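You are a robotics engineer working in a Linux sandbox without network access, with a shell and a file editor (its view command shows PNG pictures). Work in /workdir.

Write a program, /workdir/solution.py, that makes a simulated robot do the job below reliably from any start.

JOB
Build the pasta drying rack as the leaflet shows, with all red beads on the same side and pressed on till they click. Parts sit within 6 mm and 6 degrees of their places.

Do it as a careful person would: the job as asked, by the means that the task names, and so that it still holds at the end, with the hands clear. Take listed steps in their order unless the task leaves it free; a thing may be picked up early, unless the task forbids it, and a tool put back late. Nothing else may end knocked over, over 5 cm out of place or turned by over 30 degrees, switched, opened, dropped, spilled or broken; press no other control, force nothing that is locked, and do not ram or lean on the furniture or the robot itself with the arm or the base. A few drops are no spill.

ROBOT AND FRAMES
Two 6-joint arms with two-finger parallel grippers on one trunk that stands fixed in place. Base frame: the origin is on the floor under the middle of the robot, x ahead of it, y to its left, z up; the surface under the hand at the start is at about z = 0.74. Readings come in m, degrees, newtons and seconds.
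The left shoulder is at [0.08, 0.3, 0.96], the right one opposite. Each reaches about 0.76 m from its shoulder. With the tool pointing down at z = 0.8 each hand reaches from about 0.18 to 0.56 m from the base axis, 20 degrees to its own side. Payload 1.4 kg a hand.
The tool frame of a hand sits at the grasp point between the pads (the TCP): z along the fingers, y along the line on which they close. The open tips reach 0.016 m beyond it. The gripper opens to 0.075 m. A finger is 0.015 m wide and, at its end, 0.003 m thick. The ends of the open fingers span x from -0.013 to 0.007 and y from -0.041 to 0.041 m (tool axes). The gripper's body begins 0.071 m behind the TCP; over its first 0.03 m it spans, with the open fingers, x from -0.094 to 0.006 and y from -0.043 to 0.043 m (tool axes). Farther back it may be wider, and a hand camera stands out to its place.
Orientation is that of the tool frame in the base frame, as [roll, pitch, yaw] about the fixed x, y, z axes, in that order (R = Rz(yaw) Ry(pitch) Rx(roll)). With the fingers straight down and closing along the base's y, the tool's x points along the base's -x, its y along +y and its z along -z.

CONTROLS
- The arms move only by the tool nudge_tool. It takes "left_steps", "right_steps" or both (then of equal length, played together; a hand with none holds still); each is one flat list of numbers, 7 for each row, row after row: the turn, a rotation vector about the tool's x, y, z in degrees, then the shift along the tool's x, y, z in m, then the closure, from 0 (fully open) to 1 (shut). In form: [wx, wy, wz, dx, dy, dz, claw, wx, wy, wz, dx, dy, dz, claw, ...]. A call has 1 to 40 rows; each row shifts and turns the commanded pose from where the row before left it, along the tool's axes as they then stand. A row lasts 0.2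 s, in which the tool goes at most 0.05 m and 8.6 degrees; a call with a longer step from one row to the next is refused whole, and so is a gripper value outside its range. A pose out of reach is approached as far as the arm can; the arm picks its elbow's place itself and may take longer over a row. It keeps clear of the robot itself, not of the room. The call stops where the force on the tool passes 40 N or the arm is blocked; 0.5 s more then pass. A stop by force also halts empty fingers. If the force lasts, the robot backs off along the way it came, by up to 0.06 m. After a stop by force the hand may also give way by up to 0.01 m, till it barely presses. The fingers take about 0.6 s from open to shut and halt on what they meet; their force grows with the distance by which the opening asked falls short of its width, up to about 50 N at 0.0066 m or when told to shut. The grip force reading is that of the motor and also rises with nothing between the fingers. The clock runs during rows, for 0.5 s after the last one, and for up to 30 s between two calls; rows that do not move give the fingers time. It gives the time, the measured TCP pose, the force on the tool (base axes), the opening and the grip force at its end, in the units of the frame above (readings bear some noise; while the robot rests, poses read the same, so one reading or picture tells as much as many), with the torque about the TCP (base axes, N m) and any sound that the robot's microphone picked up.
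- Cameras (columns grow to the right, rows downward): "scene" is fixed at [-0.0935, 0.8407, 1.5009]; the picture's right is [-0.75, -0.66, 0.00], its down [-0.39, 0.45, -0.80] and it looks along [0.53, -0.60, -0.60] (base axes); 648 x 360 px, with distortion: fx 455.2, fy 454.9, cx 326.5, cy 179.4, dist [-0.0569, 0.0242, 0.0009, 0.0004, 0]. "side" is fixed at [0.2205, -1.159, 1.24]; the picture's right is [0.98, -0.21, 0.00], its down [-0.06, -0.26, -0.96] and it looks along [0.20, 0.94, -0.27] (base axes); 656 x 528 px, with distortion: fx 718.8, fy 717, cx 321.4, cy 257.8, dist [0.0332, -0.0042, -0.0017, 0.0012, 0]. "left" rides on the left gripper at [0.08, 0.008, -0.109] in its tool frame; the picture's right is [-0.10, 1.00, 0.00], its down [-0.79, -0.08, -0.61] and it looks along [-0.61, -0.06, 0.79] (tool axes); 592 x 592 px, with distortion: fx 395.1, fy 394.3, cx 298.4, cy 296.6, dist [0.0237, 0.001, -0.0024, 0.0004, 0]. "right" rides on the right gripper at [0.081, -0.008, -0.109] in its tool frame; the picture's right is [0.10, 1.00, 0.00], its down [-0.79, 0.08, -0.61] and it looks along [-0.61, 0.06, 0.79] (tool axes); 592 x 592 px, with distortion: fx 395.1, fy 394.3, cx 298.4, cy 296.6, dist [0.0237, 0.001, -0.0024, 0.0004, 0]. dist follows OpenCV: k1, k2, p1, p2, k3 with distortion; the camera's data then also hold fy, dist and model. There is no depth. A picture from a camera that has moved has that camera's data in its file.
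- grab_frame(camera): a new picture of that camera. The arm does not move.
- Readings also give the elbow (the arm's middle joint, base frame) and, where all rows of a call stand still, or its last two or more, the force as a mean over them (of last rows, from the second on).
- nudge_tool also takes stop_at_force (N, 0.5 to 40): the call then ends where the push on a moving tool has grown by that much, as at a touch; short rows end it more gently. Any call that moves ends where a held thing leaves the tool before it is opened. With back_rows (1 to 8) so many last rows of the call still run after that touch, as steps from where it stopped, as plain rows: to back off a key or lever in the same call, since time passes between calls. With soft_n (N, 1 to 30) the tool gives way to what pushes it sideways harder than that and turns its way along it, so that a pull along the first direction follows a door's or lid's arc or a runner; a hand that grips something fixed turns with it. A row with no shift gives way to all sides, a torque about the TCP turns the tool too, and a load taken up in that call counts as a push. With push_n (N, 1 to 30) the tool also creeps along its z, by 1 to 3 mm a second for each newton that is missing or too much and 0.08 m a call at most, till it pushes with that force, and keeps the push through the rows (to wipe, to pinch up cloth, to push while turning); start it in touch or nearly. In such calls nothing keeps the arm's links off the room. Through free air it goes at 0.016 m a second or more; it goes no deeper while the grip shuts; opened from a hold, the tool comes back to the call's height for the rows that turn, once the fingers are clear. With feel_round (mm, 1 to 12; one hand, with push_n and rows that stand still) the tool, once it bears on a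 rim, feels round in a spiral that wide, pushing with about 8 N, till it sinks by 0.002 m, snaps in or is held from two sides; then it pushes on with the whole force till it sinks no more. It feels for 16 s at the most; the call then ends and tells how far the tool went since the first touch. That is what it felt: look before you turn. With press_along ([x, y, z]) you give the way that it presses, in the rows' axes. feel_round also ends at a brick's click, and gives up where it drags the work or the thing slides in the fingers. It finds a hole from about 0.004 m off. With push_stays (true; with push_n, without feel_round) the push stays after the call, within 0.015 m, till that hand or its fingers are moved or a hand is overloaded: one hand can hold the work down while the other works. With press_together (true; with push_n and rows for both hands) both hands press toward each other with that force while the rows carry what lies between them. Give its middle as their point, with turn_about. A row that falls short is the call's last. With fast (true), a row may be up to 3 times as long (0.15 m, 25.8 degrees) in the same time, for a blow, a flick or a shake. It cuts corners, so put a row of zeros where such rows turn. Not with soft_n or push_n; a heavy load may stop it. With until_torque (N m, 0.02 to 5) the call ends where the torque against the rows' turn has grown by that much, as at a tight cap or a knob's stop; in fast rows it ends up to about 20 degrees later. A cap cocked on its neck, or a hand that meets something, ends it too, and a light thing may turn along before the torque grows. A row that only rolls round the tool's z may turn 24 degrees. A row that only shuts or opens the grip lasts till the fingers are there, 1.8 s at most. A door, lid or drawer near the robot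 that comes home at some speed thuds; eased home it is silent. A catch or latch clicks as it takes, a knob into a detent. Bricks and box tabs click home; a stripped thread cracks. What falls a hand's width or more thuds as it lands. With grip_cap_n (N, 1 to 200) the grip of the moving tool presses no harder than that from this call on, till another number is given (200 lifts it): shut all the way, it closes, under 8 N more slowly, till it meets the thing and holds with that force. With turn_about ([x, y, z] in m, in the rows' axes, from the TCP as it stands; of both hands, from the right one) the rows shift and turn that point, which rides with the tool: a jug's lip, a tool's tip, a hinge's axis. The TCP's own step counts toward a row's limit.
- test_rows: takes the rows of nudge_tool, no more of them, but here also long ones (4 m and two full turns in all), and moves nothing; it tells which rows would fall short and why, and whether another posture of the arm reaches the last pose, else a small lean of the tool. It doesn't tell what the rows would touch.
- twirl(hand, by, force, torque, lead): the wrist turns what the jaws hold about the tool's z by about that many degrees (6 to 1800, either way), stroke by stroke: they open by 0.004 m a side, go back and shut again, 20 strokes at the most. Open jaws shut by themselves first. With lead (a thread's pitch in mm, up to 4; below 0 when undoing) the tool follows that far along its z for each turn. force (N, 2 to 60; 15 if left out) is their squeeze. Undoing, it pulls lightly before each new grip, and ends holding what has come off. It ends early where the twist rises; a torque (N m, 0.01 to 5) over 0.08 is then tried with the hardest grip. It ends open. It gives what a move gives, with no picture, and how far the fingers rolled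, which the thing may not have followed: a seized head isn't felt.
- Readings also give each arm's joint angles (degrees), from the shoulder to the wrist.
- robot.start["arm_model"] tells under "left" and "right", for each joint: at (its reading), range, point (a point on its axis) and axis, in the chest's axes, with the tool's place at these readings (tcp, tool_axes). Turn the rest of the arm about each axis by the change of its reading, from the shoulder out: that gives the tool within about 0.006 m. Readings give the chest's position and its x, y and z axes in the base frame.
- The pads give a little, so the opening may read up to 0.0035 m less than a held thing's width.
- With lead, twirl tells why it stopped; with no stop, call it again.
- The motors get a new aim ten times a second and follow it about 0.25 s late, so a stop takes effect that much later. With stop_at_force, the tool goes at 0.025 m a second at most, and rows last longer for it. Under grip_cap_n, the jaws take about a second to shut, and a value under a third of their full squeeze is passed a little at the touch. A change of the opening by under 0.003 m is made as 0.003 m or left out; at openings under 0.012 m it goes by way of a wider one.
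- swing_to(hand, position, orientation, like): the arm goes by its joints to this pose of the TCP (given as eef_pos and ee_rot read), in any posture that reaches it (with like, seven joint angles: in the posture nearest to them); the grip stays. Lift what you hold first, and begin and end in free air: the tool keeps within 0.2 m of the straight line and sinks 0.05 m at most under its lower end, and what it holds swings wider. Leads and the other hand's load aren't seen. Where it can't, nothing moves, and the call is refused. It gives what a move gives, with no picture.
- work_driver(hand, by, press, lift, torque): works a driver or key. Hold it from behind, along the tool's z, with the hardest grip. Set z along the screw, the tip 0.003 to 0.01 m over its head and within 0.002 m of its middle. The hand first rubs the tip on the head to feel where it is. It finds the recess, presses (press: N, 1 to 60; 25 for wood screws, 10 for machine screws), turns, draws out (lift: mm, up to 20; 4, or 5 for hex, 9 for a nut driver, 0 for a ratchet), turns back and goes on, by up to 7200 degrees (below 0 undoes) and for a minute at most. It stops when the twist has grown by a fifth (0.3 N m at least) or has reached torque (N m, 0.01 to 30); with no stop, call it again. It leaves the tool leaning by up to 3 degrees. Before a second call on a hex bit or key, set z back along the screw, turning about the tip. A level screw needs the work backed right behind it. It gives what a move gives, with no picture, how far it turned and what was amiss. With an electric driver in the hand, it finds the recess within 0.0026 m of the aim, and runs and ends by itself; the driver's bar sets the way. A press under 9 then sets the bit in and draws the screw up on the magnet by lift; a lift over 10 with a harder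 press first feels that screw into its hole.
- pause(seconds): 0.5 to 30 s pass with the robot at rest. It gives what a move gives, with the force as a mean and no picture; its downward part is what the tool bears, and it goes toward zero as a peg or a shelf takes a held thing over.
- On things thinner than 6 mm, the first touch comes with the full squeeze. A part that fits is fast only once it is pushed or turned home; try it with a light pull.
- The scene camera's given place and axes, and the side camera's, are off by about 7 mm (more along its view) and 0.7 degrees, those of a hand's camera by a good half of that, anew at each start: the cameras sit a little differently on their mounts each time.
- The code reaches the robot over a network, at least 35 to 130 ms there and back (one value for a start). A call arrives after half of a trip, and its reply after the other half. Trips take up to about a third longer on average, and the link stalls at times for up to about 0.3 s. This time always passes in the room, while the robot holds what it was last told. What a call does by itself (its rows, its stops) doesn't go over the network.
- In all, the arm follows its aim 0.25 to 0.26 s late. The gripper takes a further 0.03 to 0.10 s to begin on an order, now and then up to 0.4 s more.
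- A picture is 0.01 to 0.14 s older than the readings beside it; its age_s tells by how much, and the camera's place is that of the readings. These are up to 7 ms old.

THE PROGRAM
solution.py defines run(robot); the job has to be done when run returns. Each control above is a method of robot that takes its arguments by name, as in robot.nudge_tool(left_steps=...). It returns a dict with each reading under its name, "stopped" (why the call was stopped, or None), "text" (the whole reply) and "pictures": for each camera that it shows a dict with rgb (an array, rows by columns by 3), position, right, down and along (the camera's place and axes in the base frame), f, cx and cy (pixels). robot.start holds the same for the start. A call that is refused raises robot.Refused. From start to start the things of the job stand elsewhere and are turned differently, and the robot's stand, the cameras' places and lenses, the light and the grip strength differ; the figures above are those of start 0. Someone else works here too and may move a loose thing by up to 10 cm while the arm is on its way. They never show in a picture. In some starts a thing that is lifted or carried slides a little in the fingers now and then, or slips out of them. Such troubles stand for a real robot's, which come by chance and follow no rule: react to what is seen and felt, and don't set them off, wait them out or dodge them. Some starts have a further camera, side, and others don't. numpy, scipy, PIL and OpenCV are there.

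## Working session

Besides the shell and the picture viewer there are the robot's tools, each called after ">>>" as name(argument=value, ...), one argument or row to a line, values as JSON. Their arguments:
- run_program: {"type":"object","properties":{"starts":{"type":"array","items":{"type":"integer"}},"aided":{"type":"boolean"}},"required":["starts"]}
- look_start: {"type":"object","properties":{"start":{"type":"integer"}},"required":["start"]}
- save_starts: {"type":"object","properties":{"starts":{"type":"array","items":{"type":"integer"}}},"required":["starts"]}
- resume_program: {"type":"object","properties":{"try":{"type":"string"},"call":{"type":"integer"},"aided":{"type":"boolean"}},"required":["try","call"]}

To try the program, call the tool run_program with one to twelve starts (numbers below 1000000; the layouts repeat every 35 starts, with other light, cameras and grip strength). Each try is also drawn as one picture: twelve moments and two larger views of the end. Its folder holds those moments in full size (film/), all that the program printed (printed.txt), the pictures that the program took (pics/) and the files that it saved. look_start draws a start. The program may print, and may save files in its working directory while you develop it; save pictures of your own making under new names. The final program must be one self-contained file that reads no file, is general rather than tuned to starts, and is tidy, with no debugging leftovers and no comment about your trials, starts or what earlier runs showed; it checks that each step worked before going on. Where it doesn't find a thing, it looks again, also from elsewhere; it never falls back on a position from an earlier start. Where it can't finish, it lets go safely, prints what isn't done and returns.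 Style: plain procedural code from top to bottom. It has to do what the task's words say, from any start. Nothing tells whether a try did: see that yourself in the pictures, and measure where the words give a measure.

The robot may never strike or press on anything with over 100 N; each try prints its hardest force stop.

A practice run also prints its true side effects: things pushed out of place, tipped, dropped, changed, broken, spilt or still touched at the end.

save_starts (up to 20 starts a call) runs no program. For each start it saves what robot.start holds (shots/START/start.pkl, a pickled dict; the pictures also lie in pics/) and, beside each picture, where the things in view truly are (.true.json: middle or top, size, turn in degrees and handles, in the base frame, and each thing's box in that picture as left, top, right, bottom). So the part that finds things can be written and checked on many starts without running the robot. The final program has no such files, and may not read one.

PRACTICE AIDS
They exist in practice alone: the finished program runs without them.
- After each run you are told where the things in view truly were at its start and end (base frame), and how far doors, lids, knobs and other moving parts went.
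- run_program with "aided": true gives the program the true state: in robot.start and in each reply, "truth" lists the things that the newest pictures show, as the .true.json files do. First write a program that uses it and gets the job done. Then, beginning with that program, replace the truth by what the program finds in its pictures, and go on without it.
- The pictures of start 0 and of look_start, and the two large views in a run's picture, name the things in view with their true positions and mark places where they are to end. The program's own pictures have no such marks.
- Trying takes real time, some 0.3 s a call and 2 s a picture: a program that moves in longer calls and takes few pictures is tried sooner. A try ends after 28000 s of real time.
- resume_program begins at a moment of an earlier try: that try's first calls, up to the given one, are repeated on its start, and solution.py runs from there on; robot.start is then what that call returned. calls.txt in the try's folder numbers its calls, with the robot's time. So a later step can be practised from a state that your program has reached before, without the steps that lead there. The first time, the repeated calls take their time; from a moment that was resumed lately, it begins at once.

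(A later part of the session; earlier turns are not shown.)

```bash
cd /workdir && cat src/k_handling.py src/l_foot.py src/m_uprights.py src/n_tray.py
```

```text
# ---------------------------------------------------------------- taking and leaving things

BACK = shift(0, 0, -0.06)
WEIGHTS = {'upright': ((0, 0, 0.16), 1.3), 'tray': ((0, 0, 0), 0.8), 'rod': ((0.11, 0, 0), 0.22)}


def raised(T, height):
    return shift(0, 0, height) @ T


def choose(options, width, ignore=(), most=np.inf):
    """Of options (cost, hand, tool poses, plan), the plan that best keeps the arm from its limits and from things."""
    around, fingers, rated = {hand: obstacles(hand, ignore, False) for hand in HANDS}, hand_balls(width), []
    for cost, hand, poses, plan in options:
        found = list(itertools.takewhile(lambda entry: entry[1] > 2, (joints_for(hand, T) for T in poses)))
        if len(found) == len(poses):
            rated.append((cost + sum(math.exp(-room / 7) for _, room in found), hand, poses, [q for q, _ in found], plan))
    least, best = most, None
    for cost, hand, poses, postures, plan in sorted(rated, key=lambda entry: entry[0]):
        for T, q in zip(poses, postures):
            if cost < least:
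                balls = arm_balls(hand, q, fingers)
                # The farther a part is from the fingertips, the less exactly its place is known.
                room = (gaps(balls, around[hand]) / (0.002 + 0.06 * length(balls[:, :3] - T[:3, 3]).clip(0, 0.2))).min()
                cost += 2 * math.exp(-2 * room) if room > 0 else np.inf
        if cost < least:
            least, best = cost, plan
    log('choose', round(least, 2), len(rated))
    if best is None:
        raise NoWay('no arm can do it from there')
    return best


def park(hand):
    arms[hand]['closure'] = 1.0
    travel(hand, PARK[hand])


def go(hand, T, then=()):
    """Takes the tool to a pose, from where it will go on to others. An idle arm that is in the way is parked."""
    other, tool = OTHER[hand], tool_balls(hand)
    q, room = joints_for(hand, T)
    if room < 0.5:
        raise NoWay('a place is out of reach')
    if not held(other):
        theirs = obstacles(hand)['arm']
        if min(between_arms(arm_balls(hand, joints_for(hand, U)[0], tool), theirs) for U in (T, *then)) < 0.03:
            park(other)
    try:
        travel(hand, q)
    except NoWay:
        if held(other):
            raise
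        park(other)
        travel(hand, q)


def watch(hands, *names):
    """Looks with the hands' cameras, and makes sure that each thing is seen."""
    unseen = look(hands, names)
    for name in names:
        if name in unseen:
            raise Unseen(name)


def approach(hand, name, grip, opening, tolerance, back=BACK):
    """Brings the open fingers round a thing; grip is the tool's pose in the thing's frame."""
    near = grip @ shift(*back[:3, 3] * 0.47)
    arms[hand]['closure'] = 1 - opening / 0.075
    go(hand, where(name) @ grip @ back, [where(name) @ grip])
    watch([hand], name)
    arms[hand]['way out'] = where(name) @ grip @ back
    slide(hand, where(name) @ near)
    watch([hand], name)
    settle(hand, where(name) @ near, tolerance * 2)
    slide(hand, where(name) @ grip, 0.006)
    settle(hand, where(name) @ grip, tolerance)
    watch([hand], name)
    if not settle(hand, where(name) @ grip, tolerance) and not settle(hand, where(name) @ grip, tolerance * 1.6):
        raise Failed('the fingers do not get round the ' + name)


def bear(hand, name):
    """Lets the arm allow for the weight of what it holds, or for none."""
    middle, weight = WEIGHTS.get(name and name.split()[0], ((0, 0, 0), 0))
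    arms[hand]['load'] = apply(frames[name]['pose'] if name else np.eye(4), middle), np.array([0, 0, -weight])
    arms[hand]['trim'] = np.zeros(6)


def pinch(hand, name, width):
    set_fingers(hand, 0)
    arms[hand]['held width'] = arms[hand]['width']
    log('  width', arms[hand]['width'])
    if not width - 0.004 < arms[hand]['width'] < width + 0.003:
        raise Failed('the fingers missed the ' + name)


def clasp(hand, name, grip, flat):
    """Lets a thing that the fingers have pinched ride on the hand."""
    frames[name]['taken from'] = frames[name]['parent'], frames[name]['pose']
    set_play(name, spread([0.7, 1, 0.7], [1.5, 1, 1.5]), grip)
    loosen(name, 1)
    attach(name, hand)
    insist(name, hand, np.eye(4), spread([50, 0.2, 50], [0.2 if flat else 50, 50, 0.2 if flat else 50]), grip)
    set_play(name, spread([2, 0.3, 2], [0.7, 3, 0.7]), grip)
    bear(hand, name)
    arms[hand]['way out'] = None


def let_go(hand, name, parent, opening, way_out):
    attach(name, parent)
    bear(hand, None)
    arms[hand]['way out'] = way_out
    set_fingers(hand, opening)


def withdraw(hand):
    """Takes a hand back out of the tight place that it is in, if any."""
    if arms[hand].get('way out') is not None:
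        slide(hand, arms[hand]['way out'])
        arms[hand]['way out'] = None


def holding(name, T):
    """The tool's pose that puts the held thing at T."""
    return T @ inverse(frames[name]['pose'])


def miss_of(name, T, point=np.eye(4)):
    """How far a frame on a thing is from T, in mm and degrees."""
    return twist_of(inverse(T) @ where(name) @ point) / spread(1, 1)


def enter(hand, name, point, mouth, check, look_anew=None):
    """Puts a frame on the held thing into the opening at mouth(), whose x axis leads in. Joints that start from
    rest jerk, so it takes a run-up. Runs that end short of the opening show how to correct the aim."""
    aim, gains = np.zeros(6), itertools.chain([0.9, 0.6, 0.5], itertools.repeat(0.35))

    def tool_for(depth):
        return holding(name, mouth() @ shift(depth * MM, 0, 0) @ from_twist((aim + aside) * spread(1, 1)) @ inverse(point))

    def run_to(depth):
        start, near = tool_for(-25), tool_for(-10)
        path = straight(hand, where(hand), start, 0.008)[0]
        glide(hand, path + path[-1:] + straight(hand, start, near, 0.005)[0] + straight(hand, near, tool_for(depth), 0.003)[0])

    def rehearse():
        run_to(-3)
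        miss = miss_of(name, mouth() @ shift(-3 * MM, 0, 0), point)
        aim[:] = np.clip(aim - next(gains) * (miss - aside), [-5] * 3 + [-1] * 3, [5] * 3 + [1] * 3)

    def looked(pushed):
        check(pushed)
        return miss_of(name, mouth(), point)

    for attempt, (y, z) in enumerate(((0, 0), (0, 0), (0, 1.3), (0, -1.3), (1.3, 0), (-1.3, 0))):
        aside = np.array([0, y, z, 0, 0, 0])
        for _ in range(1 if attempt else 3):
            rehearse()
        if look_anew and attempt in (2, 4):
            look_anew(name)
        for _ in range(3):
            surprise = length((miss_of(name, mouth(), point) - looked(0))[1:3])
            log('  surprise', surprise.round(1))
            rehearse()
            if surprise < 0.8:
                break
        run_to(8)
        log('  pushed', miss_of(name, mouth(), point).round(1))
        miss = looked(1)
        log('  seen', miss.round(1), 'aim', aim.round(1))
        if 1 < miss[0] < 5 and length(miss[1:3]) < 1.5:
            slide(hand, tool_for(11), 0.003)
            miss = looked(1)
            log('  seen', miss.round(1))
        if miss[0] > 5 and length(miss[1:3]) < 2.5:
            return
    raise Failed('the %s does not go in' % name)


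# ---------------------------------------------------------------- the foot

def outline(half_x, half_y):
    """Balls along the edge of a flat thing."""
    return np.array([(x, y, 4, 0) for x in np.linspace(-half_x, half_x, 15) for y in np.linspace(-half_y, half_y, 9)
                     if abs(x) == half_x or abs(y) == half_y]) * MM


def on_the_table(name):
    """The blocks that a thing may meet when it is drawn over the table."""
    around = obstacles('left', family(name), False)
    return {key: around[key][1:] for key in ('into', 'half', 'round')} | {'arm': None}


def site_cost(T, around):
    """How awkward it is to build on a foot at T: the holes must be in reach, and the wrists need room at the parts."""
    x, y = T[:2, 3]
    bearing = math.atan2(y, x) / DEG
    beads, heads = (abs(apply(inverse(T), [where(name)[:3, 3] for name in names])) for names in (BEADS, RODS))
    gap = clearance(moved_balls(T, outline(134.3, 73.7)), around)
    return (math.exp((0.015 - gap) / 0.008) + math.exp((math.hypot(x, y) - 0.625) / 0.025)
            + math.exp((0.175 - beads[:, 1].min()) / 0.017) + math.exp((0.065 - length((heads[:, :2] - 0.115).clip(0)).min()) / 0.02)
            + (((heading(T) - bearing + 12) % 180 - 90) / 12) ** 2 + ((bearing - 5) / 20) ** 2)


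def drag_way(name, goal, edge):
    """Poses on a way over the table that keeps a thing clear of the others, or None."""
    around, start, ways = on_the_table(name), where(name), []
    turn = (heading(goal) - heading(start) + 180) % 360 - 180
    shares = np.linspace(0, 1, int(max(length((goal - start)[:2, 3]) / 0.006, abs(turn) / 2)) + 3)
    for bow in [np.zeros(2)] + list(state['random'].normal(size=(60, 2)) * 0.04):
        way = [on_table(*start[:2, 3] + (goal - start)[:2, 3] * share + bow * math.sin(share * math.pi), heading(start) + turn * share)
               for share in shares]
        room = [clearance(moved_balls(T, edge), around) for T in way]
        ways.append((min(min(room) - min(0.02, room[0], room[-1]), 0) - 0.02 * length(bow), way))
    spare, way = max(ways, key=lambda entry: entry[0])
    return way if spare > -0.008 else None


def draw(name, goal, grips, edge, opening):
    """Takes hold of a thing and draws it over the table toward a goal, as far as one grip allows.
    The grips are given as the tool's pose on the thing and the width between the fingers."""
    options, ways = [], filter(None, (drag_way(name, goal @ rot_z(flip), edge) for flip in (0, 180)))
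    for whole, share, hand, (grip, width) in itertools.product(ways, (1, 0.7, 0.4), HANDS, grips):
        way = whole[:math.ceil(len(whole) * share)]
        poses = [way[i] @ grip for i in np.linspace(0, len(way) - 1, 5).astype(int)] + [way[i] @ grip @ BACK for i in (0, -1)]
        options.append((len(whole) / 10 + 5 * (1 - share), hand, poses, (hand, grip, width, way)))
    hand, grip, width, way = choose(options, opening, [name])
    park(OTHER[hand])
    approach(hand, name, grip, opening, spread(2.5, [1.5, 3, 1.5]))
    pinch(hand, name, width)
    hold = inverse(where(name)) @ where(hand)
    attach(name, hand)
    try:
        glide(hand, [joints_for(hand, T @ hold)[0] for T in way[1:]])
    finally:
        let_go(hand, name, None, opening, where(hand) @ BACK)
        put_on_table(name, where(name), 6, 3)
    withdraw(hand)
    take_view(hand, name)
    watch([hand], name)


def set_up_foot():
    """Draws the foot to where both arms can work on the rack, if it does not stand well."""
    grips = [(shift(side * SOCKET * MM, 0, 0.045) @ rot_z(turn) @ rot_y(180 - pitch), 0.0386 if turn % 180 else 0.0524)
             for side, turn, pitch in itertools.product((-1, 1), range(0, 360, 90), range(-30, 61, 10))]
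    for _ in range(5):
        around, now = on_the_table('foot'), where('foot')
        sites = [on_table(x, y, math.atan2(y, x) / DEG + turn) for x in np.arange(0.46, 0.7, 0.01)
                 for y in np.arange(-0.3, 0.3, 0.01) for turn in (66, 72, 78, 84, 90)]
        costs = [site_cost(T, around) + length((T - now)[:2, 3]) * 2 for T in sites]
        log('site', round(site_cost(now, around), 2), round(min(costs), 2), sites[np.argmin(costs)][:2, 3], round(heading(sites[np.argmin(costs)])))
        if site_cost(now, around) < min(costs) + 0.7:
            return
        draw('foot', sites[np.argmin(costs)], grips, outline(134.3, 73.7), 0.072)


# ---------------------------------------------------------------- the uprights

def socket(side):
    """The seat in the foot's right socket (-1) or left one (1)."""
    return shift(math.copysign(SOCKET * MM, side * where('foot')[1, 0]), 0, PLATE_TOP * MM)


def socket_poses(side, flip, grip):
    seat = where('foot') @ socket(side) @ rot_z(flip)
    return [seat @ grip, seat @ grip @ BACK, raised(seat, 0.06) @ grip]


def upright_grips():
    """Grips with their widths and costs: on the crossbar from above, and from either face for an upright that lies flat."""
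    for turn, along, pitch in itertools.product((90, -90), np.arange(0, 0.1, 0.015), range(10, 91, 10)):
        yield shift(0, 0, 0.217) @ rot_z(turn) @ shift(-along, 0, 0) @ rot_y(180 - pitch), 0.016, along * 25
    for face, turn, pitch in itertools.product((90, -90), range(0, 360, 90), range(-30, 61, 10)):
        for y, z in ((-40, 215), (40, 215)) if turn % 180 else ((0, 130), (0, 165)):
            tips = shift(0, y * MM, z * MM) @ rot_y(face) @ rot_z(turn) @ shift(0, 0, (0.08 * abs(pitch) - 3.5) * MM)
            yield tips @ rot_y(180 - pitch) @ shift(0, 0, -0.015), 0.0296, 8


def take_upright(side):
    """Takes the upright that was meant for this socket before, or else a new one."""
    options, names = [], [name for name in UPRIGHTS if frames[name].get('socket') == side]
    for name, hand, (grip, width, cost), flip in itertools.product(names or [name for name in UPRIGHTS if 'socket' not in frames[name]],
                                                                   HANDS, upright_grips(), (0, 180)):
        poses = [where(name) @ grip, where(name) @ grip @ BACK, raised(where(name), 0.05) @ grip]
        options.append((cost, hand, poses + socket_poses(side, flip, grip), (name, hand, grip, width)))
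    name, hand, grip, width = choose(options, 0.036 if where(name)[2, 2] > 0.9 else 0.05)
    approach(hand, name, grip, width + 0.02, spread([2, 0.8, 2], [1, 3, 1]))
    pinch(hand, name, width)
    clasp(hand, name, grip, True)
    frames[name]['socket'] = side
    slide(hand, holding(name, where(name) @ shift(0, 0, 0.05) if where(name)[2, 2] > 0.9 else raised(where(name), 0.05)))
    watch([hand], name)
    return name


def fit_upright(side):
    """Stands an upright in a socket."""
    name = in_hand(UPRIGHTS) or take_upright(side)
    hand = carrier(name)
    eye, grip, opening = OTHER[hand], inverse(frames[name]['pose']), arms[hand]['width'] + 0.02
    seat = socket(side) @ rot_z(choose([(0, hand, socket_poses(side, flip, grip), flip) for flip in (0, 180)], opening))

    def above(height):
        return where('foot') @ seat @ shift(0, 0, height * MM)

    go(hand, holding(name, above(60)), [holding(name, above(0)) @ BACK])
    take_view(eye, name, 'foot', np.eye(4), spread([1, 1, 3], 2), [holding(name, above(0)) @ BACK])
    watch([eye, hand], name, 'foot')
    arms[hand]['way out'] = holding(name, above(60))
    slide(hand, holding(name, above(45)), 0.005)
    for height in (42, 37, 32, 26, 12, 0, -6):
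        if height > 20:
            settle(hand, above(height), spread([0.6, 0.6, 1.5], 1), frames[name]['pose'])
        else:
            slide(hand, holding(name, above(height)), 0.004)
        watch([eye], name, 'foot')
        log(' ', height, miss_of(name, above(0)).round(1))
        if miss_of(name, above(max(height, 0)))[2] > 9:
            raise Failed('the %s is caught on its socket' % name)
    if miss_of(name, above(0))[2] > 4:
        raise Failed('the %s does not go down' % name)
    let_go(hand, name, 'foot', opening, where(hand) @ BACK)
    set_play(name, spread(0.5, [1, 1, 1.5]))
    loosen(name, 1)
    withdraw(hand)
    watch([eye, hand], name, 'foot')
    miss = miss_of(name, above(0))
    log('upright', miss.round(1))
    if abs(miss).max() > 3.5:
        raise Failed('the %s does not stand in its socket' % name)
    insist(name, 'foot', seat, spread(0.3, 0.5))
    set_play(name, spread(0.15, [0.5, 0.8, 0.5]))


# ---------------------------------------------------------------- the tray

TILTS = (0, 8, 16, 24)      # far from the shoulder the hand has to lean, and the tray tips with it


def tray_grips():
    """Grips on the tray's walls, each with how much its weight twists it between the pads."""
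    for wall, across in zip((0, 90, 180, 270), (54.5, 77.5) * 2):
        for along, turn, pitch in itertools.product((0, -25, 25), (0, 180), range(-30, 61, 10)):
            tips = rot_z(wall) @ shift(along * MM, across * MM, (7.5 + 0.08 * abs(pitch)) * MM) @ rot_z(turn)
            yield tips @ rot_y(180 - pitch) @ shift(0, 0, -0.015), abs(along) / 50 + across / 100


def tipped(grip, tilt, height=0):
    """A turn of the tray that lifts its far side, about a line so many mm up the gripped wall."""
    x, y, _ = grip[:3, 1] * (grip[:3, 1] @ grip[:3, 3])
    wall = round(math.atan2(-x, y) / math.pi * 2) * 90
    hinge = rot_z(wall) @ shift(0, (78 if wall % 180 else 55) * MM, height * MM)
    return hinge @ rot_x(-tilt) @ inverse(hinge)


def tray_place(flip=0, out=0, height=0):
    """The tray's pose so many mm toward the robot from its place, and above it."""
    return where('foot') @ shift(0, math.copysign(out * MM, -where('foot')[0, 1]), (PLATE_TOP + height) * MM) @ rot_z(flip)


def laying(hand, grips):
    """Options for the way to lay the tray down, for each of these grips."""
    for flip in (0, 180):
        places = [tray_place(flip, out, height) for out, height in ((0, 4), (0, 45), (50, 45), (90, 45), (150, 45))]
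        for grip, tilt in itertools.product(grips, TILTS):
            yield tilt / 12, hand, list(places @ (tipped(grip, tilt) @ grip)), (flip, tilt)


def bring_tray_near():
    """Draws the tray to a free place in front of the left shoulder, with a long wall toward it."""
    around, edge, now = on_the_table('tray'), outline(78, 55), where('tray')
    sites = {(reach, bearing): raised(SHOULDER['left'], TABLE - 0.96) @ rot_z(bearing) @ shift(reach, 0, 0) @ rot_z(90)
             for reach in np.arange(0.36, 0.6, 0.02) for bearing in range(-40, 50, 3)}

    def cost(key):
        gap = clearance(moved_balls(sites[key], edge), around)
        return math.exp((0.02 - gap) / 0.01) + math.exp((key[0] - 0.48) / 0.04) + 4 * length((sites[key] - now)[:2, 3])

    draw('tray', sites[min(sites, key=cost)], [(grip, 0.002) for grip, _ in tray_grips()], edge, 0.02)


def taking_tray():
    """Options for a grip that takes the tray from where it is and can lay it on the foot."""
    T = where('tray')
    for (grip, twist), hand in itertools.product(tray_grips(), HANDS):
        leans = [(tilt, tipped(grip, tilt, 13)) for tilt in TILTS]
        leans = [(tilt, lean) for tilt, lean in leans if joints_for(hand, T @ lean @ grip)[1] > 2]
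        for (tilt, lean), (cost, _, poses, _) in itertools.product(leans, laying(hand, [grip]) if leans else ()):
            taking = [raised(T, 0.004) @ lean @ grip, T @ lean @ grip @ BACK, raised(T, 0.05) @ lean @ grip]
            yield twist + cost + tilt / 12, hand, taking + poses, (hand, grip, lean, tilt)


def take_tray():
    flat = frames['tray']['parent'] is None and where('tray')[2, 3] < TABLE + 0.004
    for most in (4, 5, 6, np.inf) if flat else [np.inf]:
        try:
            hand, grip, lean, tilt = choose(taking_tray(), 0.02, ['tray'], most)
            break
        except NoWay:
            if most == np.inf:
                raise
            bring_tray_near()
    log('tilt', tilt)
    approach(hand, 'tray', lean @ grip, 0.02, spread([3, 2, 2], [1.5, 3, 1.5]))
    pinch(hand, 'tray', 0.002)
    frames['tray']['pose'] = frames['tray']['pose'] @ lean
    clasp(hand, 'tray', grip, True)
    slide(hand, raised(where(hand), 0.05))
    watch([hand], 'tray')


def place_tray():
    """Lays the tray on the middle of the foot."""
    if not in_hand(['tray']):
        take_tray()
    hand = carrier('tray')
    eye, grip = OTHER[hand], inverse(frames['tray']['pose'])
    flip, tilt = choose(laying(hand, [grip]), 0.02)
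    log('tilt', tilt)

    def tray_at(out, height):
        return tray_place(flip, out, height) @ tipped(grip, tilt)

    way = [holding('tray', tray_at(out, height)) for out, height in ((150, 45), (70, 45), (0, 45), (0, 0))]
    go(hand, way[0], way)
    watch([hand], 'tray')
    slide(hand, holding('tray', tray_at(0, 45)), 0.007)
    arms[hand]['way out'] = where(hand)
    for height in (40, 10, 2, -2):
        watch([hand], 'tray', 'foot')
        log(' ', height, miss_of('tray', tray_at(0, 0)).round(1))
        slide(hand, holding('tray', tray_at(0, height)), 0.005)
        if height > 0:
            settle(hand, tray_at(0, height), spread([1.2, 1.2, 2], 1.2), frames['tray']['pose'])
    let_go(hand, 'tray', 'foot', 0.015 + tilt / 4000, raised(where(hand), 0.04))
    frames['tray']['pose'] = frames['tray']['pose'] @ tipped(grip, -tilt)
    set_play('tray', spread([3, 3, 0], [0, 0, 1.5]))
    loosen('tray', 1)
    insist('tray', 'foot', inverse(where('foot')) @ tray_place(flip), spread([50, 50, 0.3], [0.2, 0.2, 50]))
    withdraw(hand)
    watch([hand], 'tray')
    if not tray_lies_within(3.5, eye):
        raise Failed('the tray is off the middle')


def tray_lies_within(allowed, eye):
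    """Looks whether the tray lies within so many mm and degrees of its place."""
    take_view(eye, 'tray', 'foot')
    watch([eye], 'tray')
    misses = [miss_of('tray', tray_place(flip)) for flip in (0, 180)]
    log('tray', min(misses, key=length).round(1))
    return any(length(miss[:3]) < allowed and length(miss[3:]) < allowed for miss in misses)


def recheck_tray():
    """Lays the tray anew if it has slid during the work on the rack."""
    loosen('tray', 1)
    if in_hand(['tray']) or not tray_lies_within(5, 'left'):
        place_tray()
```

```bash
cd /workdir && cat src/o_rods.py src/p_beads.py
```

```text
# ---------------------------------------------------------------- the rods

TIP = shift(ROD_TIP * MM, 0, 0)
HOME = ROD_TIP - HEAD_HALF      # how far the tip lies beyond the first crossbar's outer face in the end
HALFWAY, NEAR_SECOND, THROUGH = 88, 188, 228       # where the grip may be changed, and before and in the second crossbar


def bars():
    """The right upright and the left one."""
    return sorted(UPRIGHTS, key=lambda name: where(name)[1, 3])


def hole(upright, index):
    """The mouth of a hole on a crossbar's right face, in the upright's frame, with x leading in. Hole 0 is farthest."""
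    leftward = where(upright)[1, 0] > 0
    return rot_z(0 if leftward else 180) @ shift(-BAR_HALF * MM, HOLES[index] * MM, HOLE_HEIGHT * MM)


def rod_place(index, depth=HOME):
    """The pose of a rod whose tip is so many mm in, on the line through two holes."""
    first, second = (where(name) @ hole(name, index) for name in bars())
    x = unit(second[:3, 3] - first[:3, 3])
    y = unit(np.cross(first[:3, 2], x))
    return pose(np.c_[x, y, np.cross(x, y)], first[:3, 3]) @ shift((depth - ROD_TIP) * MM, 0, 0)


def rod_in(index):
    """The rod that is meant for a hole."""
    return next((name for name in RODS if frames[name].get('hole') == index), None)


def depth_of(name):
    return HOME + miss_of(name, rod_place(frames[name]['hole']))[0]


def rod_at(name, depth):
    return rod_place(frames[name]['hole'], depth) @ rot_x(frames[name]['spin'])


def tie_rods():
    """Takes in that rods lie in the holes that they have gone through, however the crossbars have swayed."""
    for name in things():
        passed, place = frames[name].get('bars'), frames[name]['place']
        if passed == 2 and not carrier(name):
            state['cov'][place, place] += np.diag(spread([0, 10, 10], [0, 3, 3]) ** 2)
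        for upright in bars()[:passed] if passed else ():
            middle = hole(upright, frames[name]['hole']) @ shift(BAR_HALF * MM, 0, -0.3 * MM)
            along = (inverse(where(name)) @ where(upright) @ middle)[0, 3]
            insist(name, upright, middle, spread([1e3, 0.5, 0.5], 1e4), shift(along, 0, 0))


def shaken(times):
    """Allows for the rack and its parts having been pushed about."""
    loosen('foot', times * 0.4)
    for name in UPRIGHTS + [rod for rod in RODS if frames[rod]['parent'] == 'foot']:
        loosen(name, times)


def lay_rod(name, depth, unsure):
    """Takes in that a rod lies in its two holes, at a depth that is so many mm unsure."""
    put(name, 'foot', inverse(where('foot')) @ rod_place(frames[name]['hole'], depth), spread([unsure, 0, 0], 0))
    set_play(name, spread([1.5, 0, 0], 0))
    tie_rods()


def threading(index, last):
    """For each spin of the hand about the rod: the rod's poses on its way in, up to a depth."""
    places = [rod_place(index, depth) for depth in (-35, last / 2, last)]
    return {spin: [T @ rot_x(spin) for T in places] for spin in range(-120, 11, 10)}


def rod_grip(pitch, spin=0, along=-3):
    return rot_x(spin) @ shift(along * MM, 0, 0.003) @ rot_y(180 - pitch)


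def pitch_cost(pitch):
    """A steep hand has room, but from too far behind its camera sees the rod's head in place of its shaft."""
    return abs(pitch - 30) / 40 + max(0, pitch - 35) / 8


def grasp_rod(name, grip):
    approach('right', name, grip, 0.033, spread([1.2, 1, 1.2], [1.5, 2, 1]))
    pinch('right', name, 0.023 if grip[0, 3] < HEAD_HALF * MM else 0.012)
    clasp('right', name, grip, False)
    insist(name, 'right', inverse(grip) @ TIP, spread([50, 1, 50], 50), TIP)


def take_rod(index):
    """Takes a rod by its head, or by its shaft where the head lies too near the trunk."""
    options, loose = [], [rod_in(index)] if rod_in(index) else [name for name in RODS if 'hole' not in frames[name]]
    for last, along, extra in ((THROUGH, -3, 0), (HALFWAY, -3, 2), (HALFWAY, 80, 2.5), (HALFWAY, 120, 3)):
        ways = threading(index, last)
        for name, pitch, spin in itertools.product(loose, range(-25, 51, 5), ways):
            grip, T = rod_grip(pitch, 0, along), where(name)
            poses = [T @ grip, T @ grip @ BACK, raised(T, 0.04) @ grip] + [U @ grip for U in ways[spin]]
            options.append((extra + pitch_cost(pitch) - T[1, 3], 'right', poses, (name, grip)))
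    name, grip = choose(options, 0.033)
    grasp_rod(name, grip)
    frames[name].update(hole=index, bars=0)
    slide('right', raised(where('right'), 0.04))
    watch(['right'], name)


def next_bar(name):
    return bars()[min(frames[name]['bars'], 1)]


def view_tip(name, anew=False):
    """Takes the left camera to where it sees a held rod's tip and the next hole."""
    ahead = [holding(name, rod_at(name, depth)) for depth in np.linspace(depth_of(name) - 25, HOME, 5)]
    arms['left']['closure'] = 1.0
    take_view('left', name, next_bar(name), TIP, spread([1.5, 0.5, 0.5], 1), ahead, anew)


def look_at_tip_anew(name):
    view_tip(name, True)
    look(['left'], [name, next_bar(name)], False)


def check_rod(name, pushed):
    """Looks at a held rod and the next hole. Before a push, it looks from more sides till the tip's place is sure."""
    rubbed = max(pushed, 0.25 * frames[name]['bars'])
    loosen(name, 0.4 * rubbed)
    shaken(rubbed)
    watch(HANDS[::-1], name, next_bar(name))
    for _ in range(0 if pushed else 2):
        log('  doubt', (doubt(name, next_bar(name), TIP)[1:3] / MM).round(1))
        if length(doubt(name, next_bar(name), TIP)[1:3]) > 0.75 * MM:
            look_at_tip_anew(name)


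def enter_hole(name, depth):
    enter('right', name, TIP, lambda: rod_at(name, depth) @ TIP, lambda pushed: check_rod(name, pushed), look_at_tip_anew)


def advance(name, depth, new_view=False):
    slide('right', holding(name, rod_at(name, depth)), 0.006)
    if new_view:
        view_tip(name)
    check_rod(name, 0.7)
    log('  at', depth, miss_of(name, rod_at(name, depth) @ TIP, TIP).round(1))
    if length(miss_of(name, rod_at(name, depth))[:3]) > 13:
        raise Failed('the %s is stuck' % name)


def leave_rod(name):
    """Lets go of a rod that is through one crossbar or both."""
    depth, passed = min(HOME, depth_of(name)), frames[name]['bars']
    way_out = shift(*-where(name)[:3, 0] * 0.04) @ where('right') if passed == 2 else where('right') @ BACK
    let_go('right', name, bars()[0], 0.033, way_out)
    if passed == 2:
        lay_rod(name, depth, 1.5)
    else:
        set_play(name, spread([2, 0.5, 0.5], [0, 3, 3]), shift((ROD_TIP - depth + BAR_HALF) * MM, 0, 0))
        loosen(name, 2)
    withdraw('right')


def start_rod(name):
    """Puts a held rod through the first crossbar, and leaves it there if the grip does not suit the rest of the way."""
    by_head = inverse(frames[name]['pose'])[0, 3] < 2 * HEAD_HALF * MM
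    frames[name]['spin'], last = choose([(extra, 'right', [holding(name, T) for T in way], (spin, last))
                                         for last, extra in ((HALFWAY, 2), (THROUGH, 0))[:1 + by_head]
                                         for spin, way in threading(frames[name]['hole'], last).items()], 0.033)
    log('spin', frames[name]['spin'], last)
    before = holding(name, rod_at(name, -35))
    go('right', before, [holding(name, rod_at(name, depth)) for depth in (last / 2, last)])
    view_tip(name)
    check_rod(name, 1)
    arms['right']['way out'] = before
    enter_hole(name, 0)
    advance(name, 30)
    advance(name, HALFWAY)
    frames[name]['bars'] = 1
    if last == HALFWAY:
        leave_rod(name)


def retake_rod(name):
    """Takes the head of a rod that hangs in the first crossbar, and brings the rod into line."""
    watch(HANDS[::-1], name)
    frames[name]['spin'] = miss_of(name, rod_place(frames[name]['hole']))[3]
    places = [where(name), rod_at(name, NEAR_SECOND), rod_at(name, THROUGH)]
    grips = [(pitch_cost(pitch), rod_grip(pitch, spin)) for pitch in range(20, 71, 5) for spin in range(-90, 91, 10)]
    grasp_rod(name, choose([(cost, 'right', [places[0] @ grip @ BACK] + [T @ grip for T in places], grip)
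                            for cost, grip in grips], 0.033, [name]))
    view_tip(name)
    check_rod(name, 0.5)
    slide('right', holding(name, where(name) @ shift(min(0, NEAR_SECOND - depth_of(name)) * MM, 0, 0)), 0.004)
    advance(name, depth_of(name))


def finish_rod(name):
    """Puts a rod that is through the first crossbar through the second one, and leaves it there."""
    if not carrier(name):
        retake_rod(name)
    advance(name, NEAR_SECOND, True)
    enter_hole(name, 2 * SOCKET)
    frames[name]['bars'] = 2
    around, fingers = obstacles('right'), hand_balls(arms['right']['width'])
    ends = {depth: holding(name, rod_at(name, depth)) for depth in range(THROUGH, HOME + 3)}
    advance(name, max([THROUGH - 5] + [depth for depth, T in ends.items()
                                       if joints_for('right', T)[1] > 1 and gaps(moved_balls(T, fingers), around).min() > -0.003]))
    leave_rod(name)


def head_grip(index):
    """The tool's pose on the head of a rod in the rack, in the rod's frame: as nearly in line as the arm allows."""
    options, T = [], rod_place(index)
    for pitch, spin in itertools.product(range(40, 91, 10), range(-150, 31, 15)):
        grip = rot_x(spin) @ shift(-0.009, 0, 0.002) @ rot_y(180 - pitch)
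        poses = [T @ shift(-0.004, 0, 0) @ grip, T @ grip @ BACK, T @ shift(-0.05, 0, 0) @ grip]
        options.append((press_cost('right', poses[0], T[:3, 0]), 'right', poses, grip))
    return choose(options, 0.032)


def is_home(index, allowed):
    """Whether a rod's head is surely within so many mm of the crossbar."""
    return HOME - depth_of(rod_in(index)) + doubt(rod_in(index), bars()[0])[0] / MM < allowed


def push_home(index, allowed):
    """Pushes a rod's head against the crossbar with the fingertips, unless it is seen to be within so many mm of it."""
    name, grip = rod_in(index), head_grip(index)
    tips = apply(grip, [-0.002, 0, 0.016])

    def tool_for(beyond):
        return rod_place(index, HOME + beyond - HEAD_HALF) @ shift(*-tips) @ grip

    for beyond in (3, 5, 7, None):
        shaken(1)
        take_view('left', name, bars()[0], np.eye(4), spread([0.5, 3, 3], 5), [tool_for(7)])
        watch(['left'], name, bars()[0])
        log('home', index, miss_of(name, rod_place(index)).round(1), round(doubt(name, bars()[0])[0] / MM, 1))
        if is_home(index, allowed):
            return
        if beyond is None:
            raise Failed('the %s does not go home' % name)
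        arms['right']['closure'] = 0.95
        go('right', tool_for(-45), [tool_for(0)])
        watch(['right'], name, bars()[0])
        arms['right']['way out'] = tool_for(-45)
        slide('right', tool_for(beyond), 0.004)
        withdraw('right')
        lay_rod(name, HOME - 1, 5)


def push_back(indices, allowed):
    """Pushes back the rods that have crept out while the rack was worked on."""
    for index in indices:
        if not is_home(index, allowed):
            push_home(index, allowed)


def fit_rod(index):
    """Threads a rod through both crossbars."""
    if not in_hand(RODS) and not (rod_in(index) and frames[rod_in(index)]['bars']):
        take_rod(index)
    name = rod_in(index)
    if frames[name]['bars'] == 0:
        start_rod(name)
    if frames[name]['bars'] == 1:
        finish_rod(name)
    push_home(index, 6)
    push_back(range(index), 9)


# ---------------------------------------------------------------- the beads

MOUTH = shift(BEAD_HALF * MM, 0, 0)
BEAD_DEPTH = 12         # how far a bead goes onto its rod


def press_cost(hand, T, way):
    """How ill an arm presses this way with its tool at T: by how far it gives, and how near its limits it is commanded."""
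    q = joints_for(hand, T)[0]
    command = tool_at(hand, q + screws(links(hand, q)).T @ np.r_[way, np.cross(T[:3, 3], way)] * 22 / STIFFNESS)
    return length((command - T)[:3, 3]) * 20 + 2 * math.exp(-max(joints_for(hand, command)[1], -20) / 5)


def bead_place(rod, depth=BEAD_DEPTH):
    """The bead's pose so many mm onto a rod."""
    return where(rod) @ TIP @ rot_z(180) @ shift((depth - BEAD_HALF) * MM, 0, 0)


def capping(rod, grip):
    """Options for the left hand's spin about a rod, with a bead in this grip."""
    for spin in range(-30, 151, 15):
        poses = [bead_place(rod, depth) @ rot_x(spin) @ grip for depth in (4, -40)]
        yield press_cost('left', poses[0], -where(rod)[:3, 0]), 'left', poses, spin


def take_bead(rod):
    options, loose = [], [name for name in BEADS if frames[name]['parent'] not in RODS]
    for pitch, lean in itertools.product(range(10, 51, 5), (0, 8, 16)):
        sin, cos, depth = math.sin(pitch * DEG), math.cos(pitch * DEG), 6.3 - lean / 10      # the tips clear the rails
        grip = rot_x(lean) @ shift((3 - 16 * sin) * MM, 0, (16 * cos + 7 * sin - depth) * MM) @ rot_y(180 - pitch)
        for name, slope, (cost, hand, poses, _) in itertools.product(loose, (20, 55), capping(rod, grip)):
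            back = shift(*grip[:3, :3].T @ [-math.cos(slope * DEG), 0, math.sin(slope * DEG)] * 0.06)
            poses = [where(name) @ grip, where(name) @ grip @ back, raised(where(name), 0.015) @ grip] + poses
            options.append((cost + lean / 25 - where(name)[1, 3], hand, poses, (name, grip, back)))
    name, grip, back = choose(options, 0.033, ['strip'])
    approach('left', name, grip, 0.033, spread([0.9, 1, 0.9], [2, 2, 1.5]), back)
    pinch('left', name, 0.023)
    clasp('left', name, grip, False)
    slide('left', raised(where('left'), 0.015), 0.004)
    watch(['left'], name)
    return name


def press_on(rod):
    """Presses bead and rod together in short pushes of growing force, till the bead clicks. The soft joints
    give the force: each arm is commanded as far beyond its place as that force would bend it."""
    axis, start = where(rod)[:3, 0], {hand: tool_at(hand, arms[hand]['q'], True) for hand in HANDS}
    outward = {'left': axis, 'right': -axis}
    ends = {hand: (inverse(where(hand)) @ where(rod) @ end)[:3, 3] for hand, end in zip(HANDS, (TIP, np.eye(4)))}

    def closer():
        return sum(outward[hand] @ (start[hand] - tool_at(hand, arms[hand]['q'], True))[:3, 3] for hand in HANDS)

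    def command(hand, force):
        arms[hand]['load'] = ends[hand], outward[hand] * force
        return friction(hand, joints_for(hand, shift(*-outward[hand] * closer() / 2) @ start[hand], True)[0])[0]

    def press(forces):
        try:
            send({hand: [command(hand, force) for force in forces] for hand in HANDS}, fast=True)
        finally:
            for hand in HANDS:
                bear(hand, None)

    state['heard'] = ''
    press(np.linspace(0, 7, 8))
    for force in range(12, 34, 3):
        try:
            press([8, 10, force, force, 10, 7, 7])
        except Failed:
            break
        if clicked() or closer() > 0.04:
            break
    log('press', clicked(), force, round(closer() / MM), *[(where(rod)[:3, :3].T @ (tool_at(hand, arms[hand]['q'], True) - start[hand])[:3, 3] / MM).round(1) for hand in HANDS])
    press(np.linspace(4, 0, 5))
    return clicked()


def clicked():
    return 'click' in state['heard'] or 'snap' in state['heard']


def check_bead(name, rod, pushed):
    loosen(name, 0.1 + 0.2 * pushed)
    shaken(0.3 + 0.7 * pushed)
    watch(HANDS[::-1], name, rod, *UPRIGHTS)


def bead_on(rod):
    return next((name for name in BEADS if frames[name]['parent'] == rod), None)


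def cap_rod(index):
    """Presses a bead onto a rod's tip, while the other hand holds the rod's head against it."""
    rod = rod_in(index)
    if not in_hand(BEADS):
        push_back([index], 8)
    name = in_hand(BEADS) or take_bead(rod)
    spin = choose(capping(rod, inverse(frames[name]['pose'])), 0.033)

    def bead_at(depth):
        return bead_place(rod, depth) @ rot_x(spin)

    go('left', holding(name, bead_at(-35)), [holding(name, bead_at(0))])
    approach('right', rod, head_grip(index), 0.032, spread([1.5, 0.8, 1.5], [1.5, 3, 1.5]))
    pinch('right', rod, 0.023)
    check_bead(name, rod, 1)
    arms['left']['way out'] = holding(name, bead_at(-35))
    enter('left', name, MOUTH, lambda: bead_at(BEAD_HALF), lambda pushed: check_bead(name, rod, pushed))
    if not press_on(rod):
        raise Failed('the %s does not click' % name)
    let_go('left', name, rod, 0.033, shift(*where(rod)[:3, 0] * 0.04) @ where('left'))
    put(name, rod, inverse(where(rod)) @ bead_place(rod), spread([1, 0.3, 0.3], [0, 0.5, 0.5]))
    set_fingers('right', 0.032)
    for hand in HANDS:
        withdraw(hand)


def fit_bead(index):
    """Caps a rod with a bead, and looks whether both sit where they belong."""
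    rod = rod_in(index)
    if not bead_on(rod):
        cap_rod(index)
    check_bead(bead_on(rod), rod, 1)
    log('bead', miss_of(bead_on(rod), bead_place(rod)).round(1), miss_of(rod, rod_place(index)).round(1))
    if length(miss_of(bead_on(rod), bead_place(rod))[:3]) > 5 or length(miss_of(rod, rod_place(index))[:3]) > 6:
        raise Failed('the %s does not sit at the crossbar' % bead_on(rod))
```

```bash
cd /workdir && cat src/q_job.py dev.py dry.py
```

```text
# ---------------------------------------------------------------- the job

def look_around(found):
    """Takes pictures from where the arms are, then from the lookouts, till found(pictures) holds."""
    pictures = [take_picture(camera) for camera in sorted(state['lenses'], key=lambda camera: camera != 'side')]
    if found(pictures):
        return True
    for count in range(0, 6, 2):
        for hand in HANDS:
            if not held(hand):
                for q in LOOKOUTS[hand][count:count + 2]:
                    travel(hand, np.array(q, float), 0.07)
                    pictures.append(take_picture(hand))
                park(hand)
                if found(pictures + [take_picture('scene')]):
                    return True
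    return False


def find_dropped(name, pictures):
    """Looks for a dropped thing wherever it may lie or lean, and at the poses that it last had."""
    def place(T):
        put(name, None, T, spread(12, 8))
        set_play(name, spread(1.5, 1))

    kind, (parent, T) = name.split()[0], frames[name]['taken from']
    guesses = [(1, picture, U) for U in (where(name), where(parent) @ T) for picture in pictures[-3:]]
    if kind in PATTERNS:
        lying = shift(0, 0, 0.008) @ rot_y(90) if kind == 'upright' else np.eye(4)
        guesses = [(weight, picture, U @ lying) for weight, picture, U in colour_guesses(PATTERNS[kind], pictures)] + guesses
    return best_guess(name, guesses, place, pictures, 100)


def free_hand(hand):
    """Gets a hand out of where a step has left it."""
    name, way_out = held(hand), arms[hand].get('way out')
    if name and frames[name].get('bars'):
        leave_rod(name)
    elif name and arms[hand]['width'] < arms[hand]['held width'] * 0.5:
        log('DROPPED', name, where(name)[:3, 3])
        frames[name]['lost'] = True
        let_go(hand, name, None, arms[hand]['held width'] + 0.012, raised(where(hand), 0.04) if way_out is None else way_out)
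        checkpoint('dropped')
    elif not name and way_out is not None:
        set_fingers(hand, max(0.033, arms[hand]['width']))
    withdraw(hand)


def recover(trouble):
    """Frees the hands, and finds out where things are now."""
    for hand in HANDS:
        free_hand(hand)
    for name in [name for name in frames if frames[name]['lost']]:
        if not look_around(lambda pictures: find_dropped(name, pictures)):
            raise Failed('the %s was dropped and is not found' % name)
        if name in RODS and depth_of(name) > 10 and where(name)[2, 3] > TABLE + 0.15:
            frames[name]['bars'] = 1
    if isinstance(trouble, Unseen):
        lowest = lineage(trouble.name)[0]
        if not carrier(lowest) and not look_around(lambda pictures: find_near(lowest, pictures)):
            raise Failed('the %s is not found again' % lowest)


def attempt(step, *arguments):
    """Does a step, with a few more tries if it fails."""
    troubles = []
    while len(troubles) < 5:
        try:
            if troubles:
                recover(troubles[-1])
            return step(*arguments)
        except Failed as trouble:
            log('TROUBLE', trouble)
            checkpoint('trouble')
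            troubles.append(trouble)
    raise troubles[-1]


def set_down(hand):
    """Puts what a hand holds back where it was taken from, or else down on what is below it."""
    name = held(hand)
    parent, T = frames[name]['taken from']
    try:
        go(hand, holding(name, raised(where(parent) @ T, 0.05)))
    except NoWay:
        pass
    tool, around, start = tool_balls(hand), obstacles(hand, other=False), where(hand)
    depth = next(depth for depth in np.arange(0, 1, 0.002) if joints_for(hand, raised(start, -depth - 0.002))[1] < 1
                 or clearance(moved_balls(raised(start, -depth), tool), around) < 0.002)
    slide(hand, raised(start, -depth), 0.005)
    let_go(hand, name, None, arms[hand]['width'] + 0.012, where(hand) @ BACK)
    withdraw(hand)


def give_up():
    """Leaves the hands empty and clear of the things, as far as that can be done."""
    for hand in HANDS:
        try:
            free_hand(hand)
            if held(hand):
                set_down(hand)
            park(hand)
        except Failed as trouble:
            print('The %s hand is not clear: %s.' % (hand, trouble))


def steps():
    return ([('finding the parts', survey), ('setting up the foot', set_up_foot)]
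            + [('right upright', fit_upright, -1), ('left upright', fit_upright, 1), ('tray', place_tray)]
            + [('rod %d' % (index + 1), fit_rod, index) for index in range(6)]
            + [('bead %d' % (index + 1), fit_bead, index) for index in range(6)]
            + [('last look at the tray', recheck_tray)] + [('clearing the %s hand' % hand, park, hand) for hand in HANDS])


def run(robot):
    begin(robot)
    to_do = steps()
    try:
        while to_do:
            attempt(*to_do[0][1:])
            to_do.pop(0)
        print('The rack is built.')
    except Failed as trouble:
        give_up()
        print('Stopped, as %s. Not done: %s.' % (trouble, ', '.join(step[0] for step in to_do)))
"""Development harness: logs, checkpoints."""
import os,sys,time,pickle,traceback,shutil
os.environ['OMP_NUM_THREADS']='1'
from devtools import *
cv2.setNumThreads(1)
class Wrap:
    def __init__(s,robot,n): s.r=robot;s.n=n;s.start=robot.start;s.Refused=robot.Refused;s.truth=robot.start.get('truth');s.rows=[]
    def __getattr__(s,k):
        f=getattr(s.r,k)
        def call(**a):
            s.n+=1;r=f(**a)
            if r.get('truth'): s.truth=r['truth']
            s.rows.append((s.n,k,{x:y for x,y in r.items() if x not in('pictures','truth','arm_model')},{h:arms[h]['command'].copy() for h in HANDS}))
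            t=[l for l in r['text'].split('\n') if not l.startswith(('time','left_','right_','chest','left joints','right joints')) and l.strip() and k!='grab_frame']
            if t: log('   >>',' | '.join(t)[:300])
            return r
        return call
OUT=None
def log(*a):
    if OUT: print(state['robot'].n if 'robot' in state else '',*a,file=OUT,flush=True)
    else: print(*a)
core.log=log
def belief():
    return snapshot(),{k:v for k,v in state.items() if k not in('robot','reply','cov')}
def checkpoint(tag=''):
    n=state['robot'].n;pickle.dump(belief(),open('ck_%d.pkl'%n,'wb'));log('CK',tag,'t=%.0f'%state['reply']['time'],'cpu=%.0f'%time.process_time())
core.checkpoint=checkpoint
def load_belief(f):
    b,st=pickle.load(open(f,'rb'));state.update(st);restore(b)
_take=core.take_picture;_follow=core.follow
def take(camera,reply=None):
    p=_take(camera,reply)
    if OUT:
        os.makedirs('looks',exist_ok=True);n=state['robot'].n
        pickle.dump((belief(),camera,cv2.imencode('.png',p['rgb'])[1],state['robot'].truth),open('looks/%d.pkl'%n,'wb'))
    return p
core.take_picture=take
def follow_(pictures,names,watched,witnesses):
    b={n:frames[n]['pose'] for n in watched}
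    seen=_follow(pictures,names,watched,witnesses)
    if watched and OUT:
        S=[]
        for picture in pictures:
            sh=fit(picture,[m for m in names if lineage(m)[0] in watched],1)[0];S.append({n:(overall(x),sum(c for _,c in x.values())) for n in watched for x in [{m:sh[m] for m in family(n) if m in sh}]})
        log('  look',''.join(p['camera'][0] for p in pictures),' '.join('%s:%s d%.1f/%.1f'%(n.replace(' ',''),','.join('%.2f/%d'%sh[n] for sh in S),length((inverse(b[n])@frames[n]['pose'])[:3,3])/MM,length(twist_of(inverse(b[n])@frames[n]['pose'])[3:])/DEG) for n in watched))
    return seen
core.follow=follow_
def load_look(run,n):
    (b,st),camera,png,truth=pickle.load(open('/workdir/runs/%s/looks/%d.pkl'%(run,n),'rb'));state.update(st);restore(b)
    p=_take(camera,{'pictures':{camera:{'rgb':cv2.imdecode(png,1)}}});p['truth']=truth;return p
def sync():
    for h in HANDS:
        T=arms[h]['command'];take_readings(state['robot'].swing_to(hand=h,position=T[:3,3].tolist(),orientation=Rotation.from_matrix(T[:3,:3]).as_euler('xyz',degrees=True).tolist()))
def harness(robot,job,resume=None,do_sync=False):
    global OUT
    OUT=open('out.txt','w');n=int(resume.split('_')[-1][:-4]) if resume else 0
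    w=Wrap(robot,n)
    if resume: load_belief('/workdir/runs/'+resume);state.update(robot=w,reply=robot.start);log('replay dq',*[(read_joints(robot.start,h)-arms[h]['q']).round(2) for h in HANDS]);(sync() if do_sync else take_readings(robot.start))
    else: begin(w)
    try: job()
    except Failed as e: log('FAILED',e,[f.name for f in traceback.extract_tb(e.__traceback__)][2:]);checkpoint('failed');core.give_up()
    except Exception: log(traceback.format_exc())
    checkpoint('end');pickle.dump(w.rows,open('rows.pkl','wb'))
def truth_now(camera='scene'):
    return state['robot'].grab_frame(camera=camera).get('truth')
def whole(first=0,last=99):
    for i,s in enumerate(core.steps()):
        if first<=i<=last:
            log('STEP',i,s[1].__name__,*s[2:]);core.attempt(*s[1:]);checkpoint('step %d'%i)
"""Runs the steps without a robot, to test the planning."""
from dev import *
def at(hand,q): arms[hand]['q']=q-joint_errors(hand,q-joint_errors(hand,q))
core.glide=lambda hand,path:at(hand,path[-1])
def settle_(hand,goal,tol,point=np.eye(4),tries=0): at(hand,joints_for(hand,goal@inverse(point))[0]);return True
core.settle=settle_
def fingers(hand,w): arms[hand]['width']=w;arms[hand]['closure']=1-w/.075
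core.set_fingers=fingers
core.pinch=lambda hand,name,w:fingers(hand,w)
core.look=lambda *a:[]
core.checkpoint=lambda *a:None
LOG=[]
core.log=lambda *a:LOG.append(a)
_travel=core.travel
def travel_(hand,*a):
    if not held(hand): arms[hand]['width']=(1-arms[hand]['closure'])*.075
    _travel(hand,*a)
core.travel=travel_
core.press_on=lambda rod:True
_miss=core.miss_of
def miss_(name,T,point=np.eye(4)):
    m=_miss(name,T,point)
    if frames[name].get('bars')==2 and frames[name]['parent']=='foot': frames[name]['pose']=inverse(where(frames[name]['parent']))@rod_place(frames[name]['hole']);return m*0
    return m
core.miss_of=miss_
core.doubt=lambda *a:np.zeros(6)
_lg=core.let_go
def lg(hand,name,parent,*a):
    _lg(hand,name,parent,*a)
    if 'upright' in name: frames[name]['pose'][2,3]=.018
core.let_go=lg
VIEWS=[False]
_tv=core.take_view
def tv(hand,*a,**k):
    if VIEWS[0]: return _tv(hand,*a,**k)
    if len(a)>1: at(hand,PARK[hand])
core.take_view=tv
def dry_layouts(which=None):
    for s in layouts():
        if which and s not in which: continue
        F=where('foot')[:3,3];a=-40 if s==30 else 0
        put('stand',None,on_table(F[0],F[1],a)@shift(.2 if abs(heading(where('foot'))%180-90)<30 else .22,0,0),spread(1,1));put('leaflet','stand',LEAN,spread(1,1),LEAFLET)
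        for h in HANDS: arms[h]['q']=PARK[h].copy();arms[h]['width']=0;arms[h]['closure']=1
        state['cov']*=.05;state['reply']={'left_ft_force':0,'right_ft_force':0}
        yield s
def dry_job(s,only=None):
    out=[];t=time.time()
    steps=[('F',core.set_up_foot,()),('U',core.fit_upright,(-1,)),('U',core.fit_upright,(1,)),('T',core.place_tray,())]+[('R',core.fit_rod,(i,)) for i in range(6)]+[('B',core.fit_bead,(i,)) for i in range(6)]
    for tag,f,a in steps:
        if only and tag not in only: continue
        LOG.clear()
        try: f(*a);err=''
        except Failed as e:
            err='!'+[x.name for x in traceback.extract_tb(e.__traceback__)][-2][:9]+':'+str(e)[:9]
            if tag in 'FU': out.append(tag+err);break
            for h in HANDS:
                if held(h): frames[held(h)]['lost']=True;frames[[n for n in frames if frames[n]['parent']==h and frames[n]['shape']][0]]['parent']=None
                at(h,PARK[h]);arms[h]['way out']=None
            if tag=='R':
                n=rod_in(a[0]) or max((n for n in RODS if 'hole' not in frames[n]),key=lambda n:where(n)[1,3]);frames[n]['bars']=2;put(n,'foot',inverse(where('foot'))@rod_place(a[0]),spread(1,1));frames[n]['hole']=a[0]
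            if tag=='B':
                n=max((n for n in BEADS if frames[n]['parent'] not in RODS),key=lambda n:where(n)[1,3]);r=rod_in(a[0]);put(n,r,inverse(where(r))@bead_place(r),spread(1,1))
        c=[x[1] for x in LOG if x[0]=='choose']
        if tag=='F': out.append('(%.2f %.2f %d)'%(*where('foot')[:2,3],heading(where('foot'))%180))
        out.append(tag+('/'.join('%.1f'%x for x in c) +str([x[1] for x in LOG if x[0]=='tilt']) if tag=='T' else '%.0f'%max(c) if c else '-')+'h'*any(x[0]=='spin' and x[2]==HALFWAY for x in LOG)+err)
    print(s,' '.join(out),'%.0fs'%(time.time()-t),flush=True)
if __name__=='__main__':
    which=[int(x) for x in sys.argv[2:]]
    for s in dry_layouts(which): dry_job(s,sys.argv[1])
```

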